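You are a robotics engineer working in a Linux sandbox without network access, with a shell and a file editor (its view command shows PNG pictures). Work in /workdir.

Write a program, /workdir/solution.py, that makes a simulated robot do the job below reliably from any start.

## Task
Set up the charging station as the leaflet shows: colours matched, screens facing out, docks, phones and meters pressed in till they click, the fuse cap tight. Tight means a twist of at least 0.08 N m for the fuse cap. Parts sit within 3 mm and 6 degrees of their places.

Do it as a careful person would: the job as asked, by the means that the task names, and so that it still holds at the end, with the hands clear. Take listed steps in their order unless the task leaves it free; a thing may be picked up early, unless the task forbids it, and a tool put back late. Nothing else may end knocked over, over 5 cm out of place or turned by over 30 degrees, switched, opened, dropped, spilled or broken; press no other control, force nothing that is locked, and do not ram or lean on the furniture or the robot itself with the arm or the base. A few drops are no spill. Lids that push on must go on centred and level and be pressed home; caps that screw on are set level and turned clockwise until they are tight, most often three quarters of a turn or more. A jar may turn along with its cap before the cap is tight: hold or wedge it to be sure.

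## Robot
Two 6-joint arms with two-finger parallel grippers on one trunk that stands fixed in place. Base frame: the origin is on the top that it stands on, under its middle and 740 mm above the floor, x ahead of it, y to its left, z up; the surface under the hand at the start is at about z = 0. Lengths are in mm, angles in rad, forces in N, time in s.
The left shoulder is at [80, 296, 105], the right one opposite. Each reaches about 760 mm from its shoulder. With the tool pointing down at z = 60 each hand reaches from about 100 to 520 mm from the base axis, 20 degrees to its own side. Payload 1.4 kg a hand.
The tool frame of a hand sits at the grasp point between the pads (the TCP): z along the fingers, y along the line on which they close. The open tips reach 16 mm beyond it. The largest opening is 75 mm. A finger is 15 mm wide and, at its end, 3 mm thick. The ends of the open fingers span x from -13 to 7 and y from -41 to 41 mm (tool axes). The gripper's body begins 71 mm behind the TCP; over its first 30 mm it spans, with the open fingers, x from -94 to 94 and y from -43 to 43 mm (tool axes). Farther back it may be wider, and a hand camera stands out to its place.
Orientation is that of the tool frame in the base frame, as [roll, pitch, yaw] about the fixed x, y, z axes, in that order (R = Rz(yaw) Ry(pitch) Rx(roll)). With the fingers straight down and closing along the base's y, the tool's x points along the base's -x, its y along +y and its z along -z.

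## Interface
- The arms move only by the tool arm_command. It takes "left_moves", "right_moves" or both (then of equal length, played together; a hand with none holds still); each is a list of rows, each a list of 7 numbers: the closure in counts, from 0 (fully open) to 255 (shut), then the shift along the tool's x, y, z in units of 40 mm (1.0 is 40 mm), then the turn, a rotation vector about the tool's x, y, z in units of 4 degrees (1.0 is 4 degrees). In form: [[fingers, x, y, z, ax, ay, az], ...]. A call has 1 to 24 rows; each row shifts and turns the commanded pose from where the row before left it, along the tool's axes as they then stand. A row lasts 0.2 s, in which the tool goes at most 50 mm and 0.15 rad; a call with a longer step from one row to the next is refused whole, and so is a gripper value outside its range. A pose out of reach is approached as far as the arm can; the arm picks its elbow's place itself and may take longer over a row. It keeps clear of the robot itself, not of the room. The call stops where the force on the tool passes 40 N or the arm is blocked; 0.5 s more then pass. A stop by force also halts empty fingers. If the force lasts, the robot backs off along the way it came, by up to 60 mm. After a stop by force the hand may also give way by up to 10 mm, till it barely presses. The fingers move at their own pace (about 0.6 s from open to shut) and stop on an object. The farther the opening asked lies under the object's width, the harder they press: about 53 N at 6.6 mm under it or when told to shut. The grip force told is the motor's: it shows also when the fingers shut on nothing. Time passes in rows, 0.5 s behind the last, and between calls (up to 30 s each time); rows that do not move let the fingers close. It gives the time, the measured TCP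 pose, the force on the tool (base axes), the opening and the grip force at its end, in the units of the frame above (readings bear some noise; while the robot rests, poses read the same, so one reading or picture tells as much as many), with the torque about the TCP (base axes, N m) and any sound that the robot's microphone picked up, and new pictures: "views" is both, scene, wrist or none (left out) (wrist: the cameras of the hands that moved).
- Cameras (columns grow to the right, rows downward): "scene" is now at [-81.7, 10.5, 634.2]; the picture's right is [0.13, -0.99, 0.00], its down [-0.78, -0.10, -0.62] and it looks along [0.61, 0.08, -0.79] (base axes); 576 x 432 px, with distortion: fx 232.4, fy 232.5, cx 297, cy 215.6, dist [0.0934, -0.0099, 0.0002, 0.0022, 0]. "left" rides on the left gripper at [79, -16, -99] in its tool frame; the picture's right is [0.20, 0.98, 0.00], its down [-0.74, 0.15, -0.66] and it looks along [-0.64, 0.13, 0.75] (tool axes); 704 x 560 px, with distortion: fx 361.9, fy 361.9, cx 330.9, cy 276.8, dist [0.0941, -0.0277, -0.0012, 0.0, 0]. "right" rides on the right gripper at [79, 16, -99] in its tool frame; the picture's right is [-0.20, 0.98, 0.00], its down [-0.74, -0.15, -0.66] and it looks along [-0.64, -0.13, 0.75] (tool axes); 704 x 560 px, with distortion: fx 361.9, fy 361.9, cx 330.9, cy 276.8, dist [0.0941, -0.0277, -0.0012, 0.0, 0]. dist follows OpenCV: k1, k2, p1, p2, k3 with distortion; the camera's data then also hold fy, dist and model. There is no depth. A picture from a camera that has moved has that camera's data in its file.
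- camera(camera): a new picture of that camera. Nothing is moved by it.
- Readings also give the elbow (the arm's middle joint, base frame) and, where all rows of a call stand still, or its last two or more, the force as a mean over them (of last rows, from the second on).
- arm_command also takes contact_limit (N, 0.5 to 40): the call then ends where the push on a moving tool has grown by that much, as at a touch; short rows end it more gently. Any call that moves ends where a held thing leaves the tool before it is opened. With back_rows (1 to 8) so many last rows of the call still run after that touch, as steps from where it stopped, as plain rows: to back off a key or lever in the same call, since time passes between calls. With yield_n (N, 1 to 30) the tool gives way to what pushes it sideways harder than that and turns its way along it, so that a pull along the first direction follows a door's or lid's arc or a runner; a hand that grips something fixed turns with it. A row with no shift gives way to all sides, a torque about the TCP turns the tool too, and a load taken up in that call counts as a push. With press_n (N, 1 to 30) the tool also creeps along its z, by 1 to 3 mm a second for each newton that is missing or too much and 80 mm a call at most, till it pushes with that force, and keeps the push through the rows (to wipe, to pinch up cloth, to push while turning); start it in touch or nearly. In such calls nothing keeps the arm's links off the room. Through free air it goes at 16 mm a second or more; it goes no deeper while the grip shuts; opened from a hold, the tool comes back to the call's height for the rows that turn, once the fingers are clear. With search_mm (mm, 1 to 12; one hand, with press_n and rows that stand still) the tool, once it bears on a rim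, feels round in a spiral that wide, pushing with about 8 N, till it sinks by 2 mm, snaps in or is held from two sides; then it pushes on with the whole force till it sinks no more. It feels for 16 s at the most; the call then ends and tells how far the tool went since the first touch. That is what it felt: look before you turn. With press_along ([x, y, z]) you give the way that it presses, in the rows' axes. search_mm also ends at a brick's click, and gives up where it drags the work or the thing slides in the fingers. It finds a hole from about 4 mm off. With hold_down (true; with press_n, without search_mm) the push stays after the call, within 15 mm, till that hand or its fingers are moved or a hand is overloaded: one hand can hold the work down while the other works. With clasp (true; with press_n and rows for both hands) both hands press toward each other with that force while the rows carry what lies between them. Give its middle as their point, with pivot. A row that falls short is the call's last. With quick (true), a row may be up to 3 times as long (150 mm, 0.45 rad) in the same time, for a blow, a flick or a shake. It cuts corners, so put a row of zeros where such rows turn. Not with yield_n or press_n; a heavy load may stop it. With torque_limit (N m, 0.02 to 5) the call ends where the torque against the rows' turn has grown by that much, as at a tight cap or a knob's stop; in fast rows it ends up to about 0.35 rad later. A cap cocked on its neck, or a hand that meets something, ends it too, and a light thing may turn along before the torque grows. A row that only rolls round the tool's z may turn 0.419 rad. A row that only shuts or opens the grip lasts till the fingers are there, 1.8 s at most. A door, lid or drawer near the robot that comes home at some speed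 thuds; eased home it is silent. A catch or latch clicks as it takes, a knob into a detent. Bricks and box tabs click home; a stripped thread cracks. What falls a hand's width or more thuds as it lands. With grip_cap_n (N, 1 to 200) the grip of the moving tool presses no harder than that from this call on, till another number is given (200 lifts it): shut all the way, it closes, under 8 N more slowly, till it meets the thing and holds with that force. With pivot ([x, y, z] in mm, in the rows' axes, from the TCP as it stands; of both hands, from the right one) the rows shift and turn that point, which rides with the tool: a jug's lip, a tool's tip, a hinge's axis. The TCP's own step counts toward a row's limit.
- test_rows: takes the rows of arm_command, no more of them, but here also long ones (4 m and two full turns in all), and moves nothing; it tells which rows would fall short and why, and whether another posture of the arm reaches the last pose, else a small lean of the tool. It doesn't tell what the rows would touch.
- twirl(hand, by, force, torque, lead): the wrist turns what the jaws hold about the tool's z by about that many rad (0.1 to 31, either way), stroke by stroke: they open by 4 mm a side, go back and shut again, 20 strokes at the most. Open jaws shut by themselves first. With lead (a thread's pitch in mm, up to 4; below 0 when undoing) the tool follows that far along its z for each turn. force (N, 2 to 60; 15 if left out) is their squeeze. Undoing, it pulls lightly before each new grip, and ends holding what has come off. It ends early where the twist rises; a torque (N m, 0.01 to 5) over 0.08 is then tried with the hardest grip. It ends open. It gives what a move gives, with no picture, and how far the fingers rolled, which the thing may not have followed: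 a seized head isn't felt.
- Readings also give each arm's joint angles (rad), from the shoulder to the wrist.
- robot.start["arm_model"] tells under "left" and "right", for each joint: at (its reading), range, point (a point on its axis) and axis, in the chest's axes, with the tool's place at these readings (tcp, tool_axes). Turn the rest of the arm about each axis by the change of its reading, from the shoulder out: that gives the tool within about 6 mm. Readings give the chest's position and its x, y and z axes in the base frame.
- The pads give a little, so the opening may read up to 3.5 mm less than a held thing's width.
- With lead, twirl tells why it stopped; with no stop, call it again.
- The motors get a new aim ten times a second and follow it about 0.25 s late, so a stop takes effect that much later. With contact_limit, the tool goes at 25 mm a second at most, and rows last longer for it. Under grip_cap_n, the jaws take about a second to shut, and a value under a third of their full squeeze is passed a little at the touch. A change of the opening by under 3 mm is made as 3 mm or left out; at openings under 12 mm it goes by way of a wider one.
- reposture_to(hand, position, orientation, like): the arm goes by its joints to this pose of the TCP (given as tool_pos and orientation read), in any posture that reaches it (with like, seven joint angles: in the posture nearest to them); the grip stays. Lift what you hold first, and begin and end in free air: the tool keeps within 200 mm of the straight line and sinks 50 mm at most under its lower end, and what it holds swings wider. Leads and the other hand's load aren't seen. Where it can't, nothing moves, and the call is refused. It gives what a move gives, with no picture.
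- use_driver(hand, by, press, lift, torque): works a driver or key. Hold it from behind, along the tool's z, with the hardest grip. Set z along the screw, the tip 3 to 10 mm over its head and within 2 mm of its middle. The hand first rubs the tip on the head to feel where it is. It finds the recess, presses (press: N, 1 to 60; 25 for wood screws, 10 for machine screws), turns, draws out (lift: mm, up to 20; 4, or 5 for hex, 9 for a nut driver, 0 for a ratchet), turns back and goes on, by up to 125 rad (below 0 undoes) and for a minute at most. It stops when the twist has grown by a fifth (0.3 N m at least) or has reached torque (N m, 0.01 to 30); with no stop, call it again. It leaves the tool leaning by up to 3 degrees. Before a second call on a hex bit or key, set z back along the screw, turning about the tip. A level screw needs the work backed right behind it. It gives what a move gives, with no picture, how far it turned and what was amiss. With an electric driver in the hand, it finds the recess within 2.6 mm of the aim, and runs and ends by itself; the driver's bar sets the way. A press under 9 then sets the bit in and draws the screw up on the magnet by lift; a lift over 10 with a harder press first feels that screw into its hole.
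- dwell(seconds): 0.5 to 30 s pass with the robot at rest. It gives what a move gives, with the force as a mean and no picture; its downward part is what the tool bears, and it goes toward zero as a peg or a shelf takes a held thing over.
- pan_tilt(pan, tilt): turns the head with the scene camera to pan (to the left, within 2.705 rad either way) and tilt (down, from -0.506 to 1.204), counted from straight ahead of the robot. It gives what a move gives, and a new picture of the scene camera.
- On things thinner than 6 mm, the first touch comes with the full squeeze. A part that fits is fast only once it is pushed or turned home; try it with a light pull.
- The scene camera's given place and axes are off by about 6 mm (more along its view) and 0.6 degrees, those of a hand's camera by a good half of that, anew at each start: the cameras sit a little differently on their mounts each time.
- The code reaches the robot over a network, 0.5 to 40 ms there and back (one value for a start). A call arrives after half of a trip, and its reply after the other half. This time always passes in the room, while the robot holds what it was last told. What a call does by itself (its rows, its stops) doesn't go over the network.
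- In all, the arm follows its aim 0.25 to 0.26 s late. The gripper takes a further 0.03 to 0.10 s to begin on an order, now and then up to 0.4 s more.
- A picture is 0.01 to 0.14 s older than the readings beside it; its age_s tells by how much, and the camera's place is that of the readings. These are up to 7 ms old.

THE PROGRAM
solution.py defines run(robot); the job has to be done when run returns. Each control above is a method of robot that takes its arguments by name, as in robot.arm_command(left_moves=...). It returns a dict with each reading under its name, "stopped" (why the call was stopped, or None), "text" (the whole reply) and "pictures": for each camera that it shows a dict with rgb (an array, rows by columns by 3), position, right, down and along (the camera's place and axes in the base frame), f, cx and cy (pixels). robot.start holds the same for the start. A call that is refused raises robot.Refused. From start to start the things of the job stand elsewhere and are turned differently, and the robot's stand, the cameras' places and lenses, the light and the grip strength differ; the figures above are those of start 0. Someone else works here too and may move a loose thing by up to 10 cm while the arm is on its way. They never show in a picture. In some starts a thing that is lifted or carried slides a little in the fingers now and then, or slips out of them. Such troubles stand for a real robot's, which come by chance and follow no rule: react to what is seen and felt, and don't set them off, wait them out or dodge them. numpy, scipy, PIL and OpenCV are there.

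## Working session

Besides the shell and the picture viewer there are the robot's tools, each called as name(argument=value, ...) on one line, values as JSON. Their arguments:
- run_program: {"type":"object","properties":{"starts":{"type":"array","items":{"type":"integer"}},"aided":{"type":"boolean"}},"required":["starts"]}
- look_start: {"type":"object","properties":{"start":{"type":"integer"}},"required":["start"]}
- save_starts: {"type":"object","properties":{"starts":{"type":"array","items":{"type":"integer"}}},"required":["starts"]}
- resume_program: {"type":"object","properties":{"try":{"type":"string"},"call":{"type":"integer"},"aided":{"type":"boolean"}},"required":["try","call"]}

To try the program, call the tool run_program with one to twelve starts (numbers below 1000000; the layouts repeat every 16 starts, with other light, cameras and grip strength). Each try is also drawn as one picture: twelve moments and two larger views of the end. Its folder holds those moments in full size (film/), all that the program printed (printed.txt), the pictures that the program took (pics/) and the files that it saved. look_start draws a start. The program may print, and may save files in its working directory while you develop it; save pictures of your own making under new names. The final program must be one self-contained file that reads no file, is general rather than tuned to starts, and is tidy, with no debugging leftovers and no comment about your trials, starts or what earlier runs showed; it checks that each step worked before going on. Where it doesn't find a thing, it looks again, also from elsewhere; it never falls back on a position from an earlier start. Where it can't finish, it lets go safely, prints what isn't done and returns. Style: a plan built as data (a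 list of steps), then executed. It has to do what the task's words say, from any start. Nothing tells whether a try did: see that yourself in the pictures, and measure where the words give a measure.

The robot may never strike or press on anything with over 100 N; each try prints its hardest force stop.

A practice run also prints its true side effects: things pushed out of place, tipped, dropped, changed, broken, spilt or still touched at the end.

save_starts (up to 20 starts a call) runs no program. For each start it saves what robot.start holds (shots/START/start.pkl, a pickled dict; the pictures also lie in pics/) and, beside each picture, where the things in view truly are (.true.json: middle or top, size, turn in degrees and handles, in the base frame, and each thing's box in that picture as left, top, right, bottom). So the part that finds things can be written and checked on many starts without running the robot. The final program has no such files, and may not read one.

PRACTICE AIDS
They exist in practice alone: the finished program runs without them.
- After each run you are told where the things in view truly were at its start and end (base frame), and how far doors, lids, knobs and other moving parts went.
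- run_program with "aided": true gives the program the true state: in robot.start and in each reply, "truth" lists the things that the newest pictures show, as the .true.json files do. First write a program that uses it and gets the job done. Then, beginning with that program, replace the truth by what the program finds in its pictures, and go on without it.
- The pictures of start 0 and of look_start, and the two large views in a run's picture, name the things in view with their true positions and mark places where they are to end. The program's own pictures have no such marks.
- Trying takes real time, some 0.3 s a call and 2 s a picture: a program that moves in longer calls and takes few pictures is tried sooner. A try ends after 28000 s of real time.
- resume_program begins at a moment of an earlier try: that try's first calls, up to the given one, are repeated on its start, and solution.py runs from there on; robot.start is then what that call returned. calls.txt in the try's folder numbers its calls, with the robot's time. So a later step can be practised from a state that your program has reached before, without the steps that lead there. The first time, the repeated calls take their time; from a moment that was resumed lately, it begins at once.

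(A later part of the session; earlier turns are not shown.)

```bash
cd /workdir && wc -l src/*.py devtail.py && cat src/00_head.py src/10_geometry.py
```

```text
    10 src/00_head.py
   146 src/10_geometry.py
   266 src/20_fit.py
    68 src/30_models.py
    99 src/35_spot.py
    89 src/40_chain.py
   198 src/45_arm.py
    95 src/50_survey.py
   182 src/55_room.py
   119 src/60_route.py
   174 src/65_bench.py
   156 src/70_worker.py
   180 src/75_job.py
   104 src/80_plan.py
    99 devtail.py
  1985 total
import copy
import functools
import itertools

import cv2
import numpy as np
from scipy.linalg import block_diag
from scipy.spatial import ConvexHull
from scipy.spatial.transform import Rotation

# ---------------------------------------------------------------- geometry

X, Y, Z = np.eye(3)
DOWN = np.diag([-1.0, 1.0, -1.0])


def rot(axis, angle):
    """Rotation matrix (or a stack of them) about a unit axis."""
    return Rotation.from_rotvec(np.multiply.outer(angle, np.asarray(axis, float))).as_matrix()


def pose(p=(0, 0, 0), R=None):
    T = np.eye(4)
    T[:3, 3] = p
    if R is not None:
        T[:3, :3] = R
    return T


def flat_pose(x, y, z, yaw=0.0):
    return pose((x, y, z), rot(Z, yaw))


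def inv(T):
    return pose(-T[:3, :3].T @ T[:3, 3], T[:3, :3].T)


def apply(T, P):
    return np.asarray(P, float) @ T[:3, :3].T + T[:3, 3]


def shifted(T, by):
    return pose(T[:3, 3] + by, T[:3, :3])


def step(d):
    """The pose that a shift and a rotation vector make."""
    return pose(d[:3], Rotation.from_rotvec(d[3:]).as_matrix())


def gap(A, B):
    """Shift and rotation vector from pose A to pose B, in A's axes."""
    D = inv(A) @ B
    return np.r_[D[:3, 3], Rotation.from_matrix(D[:3, :3]).as_rotvec()]


def between(A, B, share):
    return A @ step(gap(A, B) * share)


def yaw_of(T):
    return np.arctan2(T[1, 0], T[0, 0])


def lean_of(T):
    return np.arccos(np.clip(T[2, 2], -1, 1))


def wrap(a):
    return (a + np.pi) % (2 * np.pi) - np.pi


def norm(v):
    return np.linalg.norm(v, axis=-1)


def unit(v):
    v = np.asarray(v, float)
    return v / (norm(v)[..., None] + 1e-12)


def skew(v):
    return np.cross(np.eye(3), v)


def carry_over(T):
    """Turns a small motion of a frame into the motion of a pose T that rides on it."""
    R = T[:3, :3].T
    return np.block([[R, -R @ skew(T[:3, 3])], [np.zeros((3, 3)), R]])


def spread(mm, deg):
    """Covariance of a pose from its standard deviations along and about its axes."""
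    return np.diag(np.r_[np.broadcast_to(mm, 3), np.radians(np.broadcast_to(deg, 3))] ** 2)


class Solid:
    """A convex body: the hull of some points. Its tone tells how its outline shows in a picture."""

    def __init__(self, points, tone=None):
        hull = ConvexHull(np.asarray(points, float))
        self.points, self.tone = hull.points[hull.vertices], tone
        _, first, face = np.unique(hull.equations.round(4) + 0.0, axis=0, return_index=True, return_inverse=True)
        self.planes, face = hull.equations[first], face.ravel()
        ends, sides = [], []
        for i, (corners, others) in enumerate(zip(hull.simplices, hull.neighbors)):
            for k, j in enumerate(others):
                if j > i and face[i] != face[j]:
                    ends.append(hull.points[np.delete(corners, k)])
                    sides.append((face[i], face[j]))
        self.ends, self.sides = np.array(ends), np.array(sides)
        self.middle = (self.points.min(0) + self.points.max(0)) / 2
        self.radius = norm(self.points - self.middle).max()

    def hides(self, eye, P, grow=0.0):
        """Which of the points P lie behind or in this body, seen from eye."""
        n, d = self.planes[:, :3], self.planes[:, 3] - grow
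        start, rate = n @ eye + d, (P - eye) @ n.T
        t = -start / np.where(abs(rate) < 1e-9, 1e-9, rate)
        enter = np.where(rate < -1e-9, t, 0).max(1)
        leave = np.where(rate >= -1e-9, t, 1).min(1)
        return enter < np.minimum(leave, 1)

    def distance(self, P):
        return (P @ self.planes[:, :3].T + self.planes[:, 3]).max(-1)


def box(x, y, z, tone=None, bevel=0.0):
    """A block between the given bounds; a number stands for plus and minus that much."""
    bounds = [(-b, b) if np.isscalar(b) else b for b in (x, y, z)]
    corners = np.array(list(itertools.product(*bounds)), float)
    if bevel:
        inward = np.sign(corners.mean(0) - corners) * bevel
        corners = np.concatenate([corners + inward * (1 - axis) for axis in np.eye(3)])
    return Solid(corners, tone)


def rounded(a, b, r, n=3):
    """Outline of a rectangle with half sides a and b and round corners."""
    turns = [(k + i / n) * np.pi / 2 for k in range(4) for i in range(n + 1)]
    signs = np.repeat([(1, 1), (-1, 1), (-1, -1), (1, -1)], n + 1, axis=0)
    return signs * (a - r, b - r) + r * np.c_[np.cos(turns), np.sin(turns)]


def slab(axis, middle, a, b, half, r, bevel=0.0, tone=None):
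    """A plate across the given axis, with round corners and bevelled rims."""
    layers = [(bevel, half), (0, half - bevel)]
    P = [np.insert(rounded(a - cut, b - cut, r - cut), axis, sign * h, axis=1)
         for cut, h in layers for sign in (-1, 1)]
    return Solid(np.concatenate(P) + middle, tone)


def drum(radius, z, tone=None, at=(0, 0), sides=20):
    a = np.arange(sides) * 2 * np.pi / sides
    ring = at + radius * 1.005 * np.c_[np.cos(a), np.sin(a)]
    return Solid([(x, y, h) for x, y in ring for h in z], tone)
```

```bash
cd /workdir && cat src/20_fit.py src/30_models.py
```

```text
# ---------------------------------------------------------------- fitting shapes to pictures

# A tone is a mix of red, green and blue that rises from outside an edge to inside it. "any" takes any change.
TONES = {
    "red": (0.8, -0.5, -0.3), "yellow": (0.4, 0.4, -0.8), "green": (-0.3, 0.8, -0.5), "blue": (-0.1, -0.7, 0.8),
    "dark": (-0.33, -0.34, -0.33), "light": (0.5, 0.3, 0.2), "any": (0, 0, 0),
}
COLOURS = ("red", "yellow", "green", "blue")
TONES.update({"not " + colour: tuple(-v for v in TONES[colour]) for colour in COLOURS})


class Shape:
    """Convex bodies, and marks: lines on their faces as (end, end, inward, face normal, tone, chamfer)."""

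    def __init__(self, solids, marks=()):
        self.solids, self.marks = list(solids), list(marks)

    def __add__(self, other):
        return Shape(self.solids + other.solids, self.marks + other.marks)

    def moved(self, by):
        return Shape([Solid(solid.points + by, solid.tone) for solid in self.solids],
                     [(a + by, b + by, *rest) for a, b, *rest in self.marks])

    def lines(self, eye):
        """The marks that face the eye and the outlines of the bodies."""
        found = []
        for a, b, inward, normal, tone, chamfer in self.marks:
            sight = unit(eye - (a + b) / 2)
            if sight @ normal > 0.12:
                sunk = chamfer * ((normal - inward) if sight @ (normal + inward) < 0 else 0)
                found.append((a + sunk, b + sunk, inward, tone, -1))
        for i, solid in enumerate(self.solids):
            if solid.tone:
                facing = solid.planes[:, :3] @ eye + solid.planes[:, 3] > 0
                for a, b in solid.ends[facing[solid.sides[:, 0]] != facing[solid.sides[:, 1]]]:
                    found.append((a, b, solid.middle - a, solid.tone, i))
        return found


def frame_marks(middle, u, v, tone, chamfer=0.0, corner=0.0):
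    """The four sides of a rectangle with half sides u and v on a face with normal u x v."""
    middle, u, v = (np.array(w, float) for w in (middle, u, v))
    normal = unit(np.cross(u, v))
    middle = middle - chamfer * normal
    return [(middle + s * p - q, middle + s * p + q, -s * unit(p), normal, tone, chamfer)
            for p, q in ((u, v - corner * unit(v)), (v, u - corner * unit(u))) for s in (-1, 1)]


def ring_marks(radius, z, tone, on_top=False):
    """A circle about the z axis: the rim of a drum's top, or a line round its side."""
    turns = np.arange(9) * np.pi / 4
    P = 1.04 * radius * np.c_[np.cos(turns), np.sin(turns), 0 * turns]
    return [(a + z * Z, b + z * Z, *((-unit(a + b), Z) if on_top else (-Z, unit(a + b))), tone, 0) for a, b in zip(P, P[1:])]


class View:
    """A picture with its lens. T is the camera's pose and cov its doubt."""

    def __init__(self, picture, gains=None):
        self.focus = np.array([picture["f"], picture.get("fy", picture["f"])], float)
        self.centre = np.array([picture["cx"], picture["cy"]], float)
        self.dist = np.array(picture.get("dist", np.zeros(5)), float)
        axes = np.array([picture["right"], picture["down"], picture["along"]], float).T
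        self.T = self.read = pose(picture["position"], Rotation.from_matrix(axes).as_matrix())
        self.cov = np.zeros((6, 6))
        self.blinds = []
        rgb = np.asarray(picture["rgb"], np.float32)[..., :3]
        self.size = np.array(rgb.shape[1::-1])
        self.gains = self.balance(rgb) if gains is None else gains
        rgb = cv2.GaussianBlur(rgb, (0, 0), 0.6) * self.gains.astype(np.float32)
        self.image = rgb / np.float32(np.percentile(rgb[::6, ::6].mean(2), 85))

    @staticmethod
    def balance(rgb):
        """Gains that make the commonest bright colour grey, leaving out the bluish half of the picture."""
        px = cv2.blur(rgb, (5, 5))[::6, ::6].reshape(-1, 3) + 1
        px = np.log(px[px.mean(1) > np.percentile(px.mean(1), 45)])
        tint = px - px.mean(1, keepdims=True)
        warmth = tint[:, 0] - tint[:, 2]
        cast = np.median(tint[warmth >= np.median(warmth)], 0)
        for width in (0.15, 0.1, 0.06):
            weight = np.exp(-(norm(tint - cast) / width) ** 2) + 1e-9
            cast = weight @ tint / weight.sum()
        return np.exp(-cast)

    def lens(self, Q):
        """Pixels of points given in the camera's frame."""
        depth = np.maximum(Q[..., 2], 1e-3)
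        x, y = np.clip(Q[..., 0] / depth, -1.5, 1.5), np.clip(Q[..., 1] / depth, -1.5, 1.5)
        k1, k2, p1, p2, k3 = self.dist
        r2 = x * x + y * y
        far = np.minimum(r2, 2.6)
        g = 1 + far * (k1 + far * (k2 + far * k3))
        bent = np.stack([x * g + 2 * p1 * x * y + p2 * (r2 + 2 * x * x),
                         y * g + p1 * (r2 + 2 * y * y) + 2 * p2 * x * y], -1)
        return bent * self.focus + self.centre

    def project(self, P):
        return self.lens(apply(inv(self.T), P))

    def rays(self, uv):
        uv = np.atleast_2d(np.asarray(uv, float))
        Q = np.c_[(uv - self.centre) / self.focus, np.ones(len(uv))]
        for _ in range(10):
            Q[:, :2] += 0.85 * (uv - self.lens(Q)) / self.focus
        return Q @ self.T[:3, :3].T

    def on_level(self, uv, z):
        ray = self.rays(uv)
        return self.T[:3, 3] + ray * ((z - self.T[2, 3]) / np.minimum(ray[:, 2], -1e-3))[:, None]

    def holds(self, uv, rim=3):
        return ((uv > rim) & (uv < self.size - 1 - rim)).all(-1)

    def shows(self, thing):
        """Whether the middle of a thing lies well within the picture."""
        Q = apply(inv(self.T) @ thing.T, thing.middle)
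        return Q[2] > 30 and self.holds(self.lens(Q), 25)

    def sample(self, uv, image=None):
        uv = np.asarray(uv, np.float32)
        image = self.image if image is None else image
        return cv2.remap(image, uv[..., 0], uv[..., 1], cv2.INTER_LINEAR, borderMode=cv2.BORDER_REPLICATE)

    def hidden(self, P, others=()):
        """Which points the hand's own body or other things, as (shape, pose, margin), hide."""
        eye, out = self.T[:3, 3], np.zeros(len(P), bool)
        sight = unit(P - eye)
        for shape, T, grow in [*self.blinds, *others]:
            back = inv(T)
            local_eye, local = apply(back, eye), apply(back, P)
            for solid in shape.solids:
                offset = apply(T, solid.middle) - eye
                near = ~out & (norm(np.cross(sight, offset)) < solid.radius + 2 * grow)
                if near.any():
                    out[near] = solid.hides(local_eye, local[near], grow)
        return out


class Edges:
    """Points on the lines of a shape that a view should show, and how they move with the shape's pose."""

    def __init__(self, view, shape, T, others, spacing):
        self.view, self.count = view, 0
        to_camera = inv(view.T) @ T
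        eye = inv(to_camera)[:3, 3]
        lines = shape.lines(eye)
        if not lines:
            return
        a, b, inward = (np.array([line[k] for line in lines]) for k in range(3))
        pixel = norm((a + b) / 2 - eye) / view.focus[0]
        length = norm(np.cross(b - a, unit(a - eye))) / pixel
        is_mark = np.array([line[4] < 0 for line in lines])
        counts = np.clip(np.round(length / spacing), length > 1.2, 60).astype(int)
        line = np.repeat(np.arange(len(lines)), counts)
        share = np.concatenate([(np.arange(n) + 0.5) / max(n, 1) for n in counts])
        trim = np.where(is_mark, np.minimum(1.5 / (length + 1e-6), 0.3), 0)[line]
        P = a[line] + (b - a)[line] * (trim + share * (1 - 2 * trim))[:, None]
        out = unit(np.cross((b - a)[line], P - eye))
        out *= -np.sign((out * inward[line]).sum(1))[:, None] * pixel[line, None]
        Q = apply(to_camera, P)
        keep = (Q[:, 2] > 20) & view.holds(view.lens(Q))
        self.total = len(P)
        owner = np.array([item[4] for item in lines])[line]
        tone = np.array([item[3] for item in lines])[line]
        for i, solid in enumerate(shape.solids):
            keep &= (owner == i) | ~solid.hides(eye, P + unit(eye - P) * np.where(owner < 0, 2.5, 0.3)[:, None])
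            if solid.tone:
                keep &= (owner == i) | (owner < 0) | (tone != solid.tone) | ~solid.hides(eye, eye + 3 * (P + 1.5 * out - eye))
        keep[keep] = ~view.hidden(apply(T, P[keep]), others)
        self.count = int(keep.sum())
        if not self.count:
            return
        P, Q, out, self.line, self.tone = P[keep], Q[keep], out[keep], line[keep], tone[keep]
        self.P, self.uv = P, view.lens(Q)
        R = to_camera[:3, :3]
        along = unit(view.lens(Q + 0.1 * unit(b - a)[self.line] @ R.T) - self.uv)
        self.normal = along[:, ::-1] * (1, -1)
        self.normal *= np.sign(((view.lens(Q + out @ R.T) - self.uv) * self.normal).sum(1))[:, None]
        slope = np.stack([((view.lens(Q + 0.01 * R[:, k]) - self.uv) * self.normal).sum(1) for k in range(3)], 1) * 100
        self.J = np.c_[slope, np.cross(P, slope)]
        self.weight = 1 / np.sqrt(np.bincount(self.line)[self.line] * 0.25 + 1)

    def strength(self, reach):
        """How much of the expected edge there is at each whole pixel from -reach to reach outward."""
        s = np.arange(-reach - 1, reach + 2)[None, :, None]
        line = self.uv[:, None] + s * self.normal[:, None]
        along = (self.normal[:, ::-1] * (1, -1))[:, None]
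        colours = sum(self.view.sample(line + k * along) for k in (-1, 0, 1)) / 3
        change = colours[:, :-2] - colours[:, 2:]
        rise = np.einsum("nsc,nc->ns", change, np.array([TONES[t] for t in self.tone]))
        rise = np.where(self.tone[:, None] == "any", np.sqrt(change ** 2 @ (0.5, 0.25, 0.25)), np.maximum(rise, 0))
        return rise / np.sqrt(np.maximum(colours[:, 1:-1].mean(2), 0.03) + 0.1) * self.view.holds(line[:, 1:-1], 0)

    def nearest(self, reach):
        """Offset and trust of the best edge within reach of each point."""
        S = self.strength(reach + 1)
        s = np.arange(-reach, reach + 1)
        peak = (S[:, 1:-1] >= S[:, :-2]) & (S[:, 1:-1] >= S[:, 2:])
        k = (S[:, 1:-1] * peak / (1 + (s / (0.6 * reach)) ** 2)).argmax(1)
        i = np.arange(len(S))
        before, top, after = S[i, k], S[i, k + 1], S[i, k + 2]
        offset = s[k] + np.clip(0.5 * (before - after) / np.minimum(before - 2 * top + after, -1e-6), -0.6, 0.6)
        return offset, peak[i, k] * top ** 2 / (top ** 2 + 0.05 ** 2)


class Fit:
    """The pose of a shape that suits a view best. support is the share of its edges that were found."""

    def __init__(self, view, shape, T, cov, others=(), search=True):
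        self.view, self.shape, self.others = view, shape, others
        self.guess, self.prior = T, np.linalg.inv(cov + 1e-10 * np.eye(6))
        self.T, self.cov, self.info = T, cov, np.zeros((6, 6))
        self.count, self.support, self.seen = 0, 0.0, 0.0
        if search:
            self.search(cov)
            self.search(cov * 0.15)
        for reach, width in ((4, 1.5), (2, 0.7), (2, 0.45)):
            self.refine(reach, width)

    def search(self, cov):
        """Tries many poses within the doubt and closes in on those that lie on the most edges."""
        edges = Edges(self.view, self.shape, self.T, self.others, 4.0)
        if edges.count < 6:
            return
        root = np.linalg.cholesky(cov + 1e-10 * np.eye(6))
        J = (edges.J @ root).astype(np.float32)
        sway = np.percentile(norm(J), 90)
        reach = int(np.clip(3 * sway + 2, 4, 70))
        S = edges.strength(reach)
        S = (S ** 2 / (S ** 2 + 0.08 ** 2) * edges.weight[:, None] ** 0.5).astype(np.float32)
        start = np.linalg.solve(root, gap(self.guess, self.T))
        rows = (np.arange(edges.count) * (2 * reach + 1))[None]
        chance = np.random.default_rng(0)
        tries = chance.standard_normal((1500, 6)) * chance.uniform(0.3, 1.4, (1500, 1))
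        tries[0] = 0
        prior = root.T @ self.prior @ root
        for blur in np.geomspace(max(sway / 3, 0.8), 0.6, 5):
            soft = np.maximum(cv2.GaussianBlur(S, (2 * int(2.5 * blur) + 1, 1), blur) * (1 + blur / 2) ** 0.7, 0.7 * S)
            soft[:, [0, -1]] = 0
            at = np.clip(np.rint(tries.astype(np.float32) @ J.T) + reach, 0, 2 * reach).astype(int)
            far = ((tries + start) @ prior * (tries + start)).sum(1)
            score = soft.ravel()[rows + at].mean(1) - 0.002 * far
            best = tries[np.argsort(-score)[:20]]
            shape = np.linalg.cholesky(np.linalg.inv(J.T @ J / (edges.count * (0.5 * blur) ** 2) + 4 * np.eye(6)))
            tries = np.r_[best, best[chance.integers(0, 20, 500)] + chance.standard_normal((500, 6)) @ shape.T]
        self.T = self.T @ step(root @ best[0])

    def refine(self, reach, width):
        edges = self.edges = Edges(self.view, self.shape, self.T, self.others, 2.5)
        self.count = edges.count
        if edges.count < 6:
            self.support = 0.0
            return
        offset, trust = edges.nearest(reach)
        drift, d = gap(self.guess, self.T), np.zeros(6)
        for _ in range(5):
            miss = offset - edges.J @ d
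            w = trust * edges.weight ** 2 / (1 + (miss / width) ** 2) ** 2 / 0.3 ** 2
            self.info = edges.J.T @ (w[:, None] * edges.J)
            self.cov = np.linalg.inv(self.info + self.prior)
            d = self.cov @ (edges.J.T @ (w * offset) - self.prior @ drift)
        self.T = self.T @ step(d)
        self.found = (abs(offset - edges.J @ d) < 1.0) & (trust > 0.3)
        self.support, self.seen = self.found.mean(), edges.count / edges.total

# ---------------------------------------------------------------- what the things look like

# A part's frame has its origin in the middle of its foot; set in place, x points away from the robot.
# The station's frame lies on its top, in the middle of the row of coloured labels.
MAT, STATION_TOP = 2.0, 36.4
BAYS = dict(zip(COLOURS, (117.0, 39.0, -39.0, -117.0)))
HOLDER = (31.0, -181.0)
HOLES = {"rest": (50.62, 2.25, 25.32, 0.95), "dock": (31.0, 14.22, 20.17, 0.95), "meter": (-25.0, 2.37, 6.13, 1.3)}


def hole_marks(kind, bay):
    x, deep, wide, chamfer = HOLES[kind]
    return frame_marks((x, BAYS[bay], 0), deep * X, wide * Y, "dark", chamfer)


LABELS = Shape([], [m for bay, y in BAYS.items() for m in frame_marks((0, y, 0), 7 * X, 27 * Y, bay)])
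HOUSING = Shape([slab(2, (19.2, -18.1, -17.2), 62.3, 180, 17.2, 6.2, 0.4, "any")],
                frame_marks((-43.07, -18.1, -17.4), 10.8 * Z, 165 * Y, "dark"))
FUSE_HOLDER = Shape([drum(9.85, (0, 4), "dark", HOLDER), drum(5.85, (4, 9.5), "dark", HOLDER)])
STATION = LABELS + HOUSING + FUSE_HOLDER + Shape([], [m for bay in BAYS for kind in HOLES for m in hole_marks(kind, bay)])
LEAFLET = Shape([Solid([(x + back, y, z) for x, z in ((0, 0), (160, 258)) for y in (-213, 213) for back in (0, 2)], "light")])


def dock_shape(colour):
    return Shape([box(14, 20, (0, 20.1), colour, 0.95), box((-14, -3.2), 20, (18, 26.2), colour, 0.95),
                  slab(2, (10, 0, 23.3), 1.25, 4, 3.2, 1, 0, "not " + colour)])


def phone_shape(colour):
    return Shape([slab(0, (0, 0, 62), 29, 62, 5, 8.4, 1, colour)],
                 frame_marks((-5, 0, 62), 58 * Z, 25.75 * Y, "not " + colour, corner=6)
                 + frame_marks((-5, 0, 85.6), 8.2 * Z, 15.3 * Y, "light"))


REST = Shape([slab(0, (0, 0, 42.5), 25, 42.5, 2, 6.5, 0.5, "any")])
METER = Shape([slab(0, (0, 0, 36.85), 12, 25.25, 6.05, 2.1, 0.9, "any"), box(2.25, 6, (0, 13))],
              frame_marks((-6.05, 0, 35.87), 19.59 * Z, 9.66 * Y, "dark")
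              + frame_marks((-6.05, 0, 43.24), 9.58 * Z, 8.1 * Y, "light")
              + frame_marks((0, 0, 62.1), 2.25 * X, 6.12 * Y, "dark"))
FUSE = Shape([drum(3.07, (0, 32), "any", sides=12)],
             ring_marks(3.1, 32, "any", on_top=True) + ring_marks(3.07, 26.3, "any") + ring_marks(3.07, 5.7, "any"))
CAP = Shape([Solid(np.r_[drum(10.95, (0, 18.7)).points, drum(9.6, (0, 20)).points], "dark")])

# Each rack: its half length, half width and height, and the feet of the things in it.
RACKS = {
    "phone": ((101, 40, 30), [(52 * k - 78, 0, 6) for k in range(4)]),
    "rest": ((84.3, 34.5, 26), [(44 * k - 66, 0, 6) for k in range(4)]),
    "meter": ((22, 113, 20), [(0, 96 - 48 * k, 8) for k in range(4)] + [(0, -96, 6)]),
}


def rack_shape(kind):
    a, b, h = RACKS[kind][0]
    return Shape([slab(2, (0, 0, h / 2), a, b, h / 2, 5, 0.8, "dark")])


@functools.lru_cache
def finger_shape(opening):
    """Both fingers, from the tips to where they stop tapering, in the tool frame."""
    tip = [(6.2, 0, 13.6), (6.2, 2.7, 13.6), (-5.45, 0, 13.9), (-5.45, 2.7, 13.9)]
    knee = [(x, y, -10.2) for x in (5.35, -24.55) for y in (0, 7.4)]
    root = [(x, y, -48) for x in (5.8, -49) for y in (0, 22.4)]
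    return Shape([Solid([(x, side * (y + opening / 2), z) for x, y, z in part], "dark")
                  for side in (-1, 1) for part in (tip + knee, knee + root)])


PALM = Shape([box((-94, 8), 90, (-105, -44))])
```

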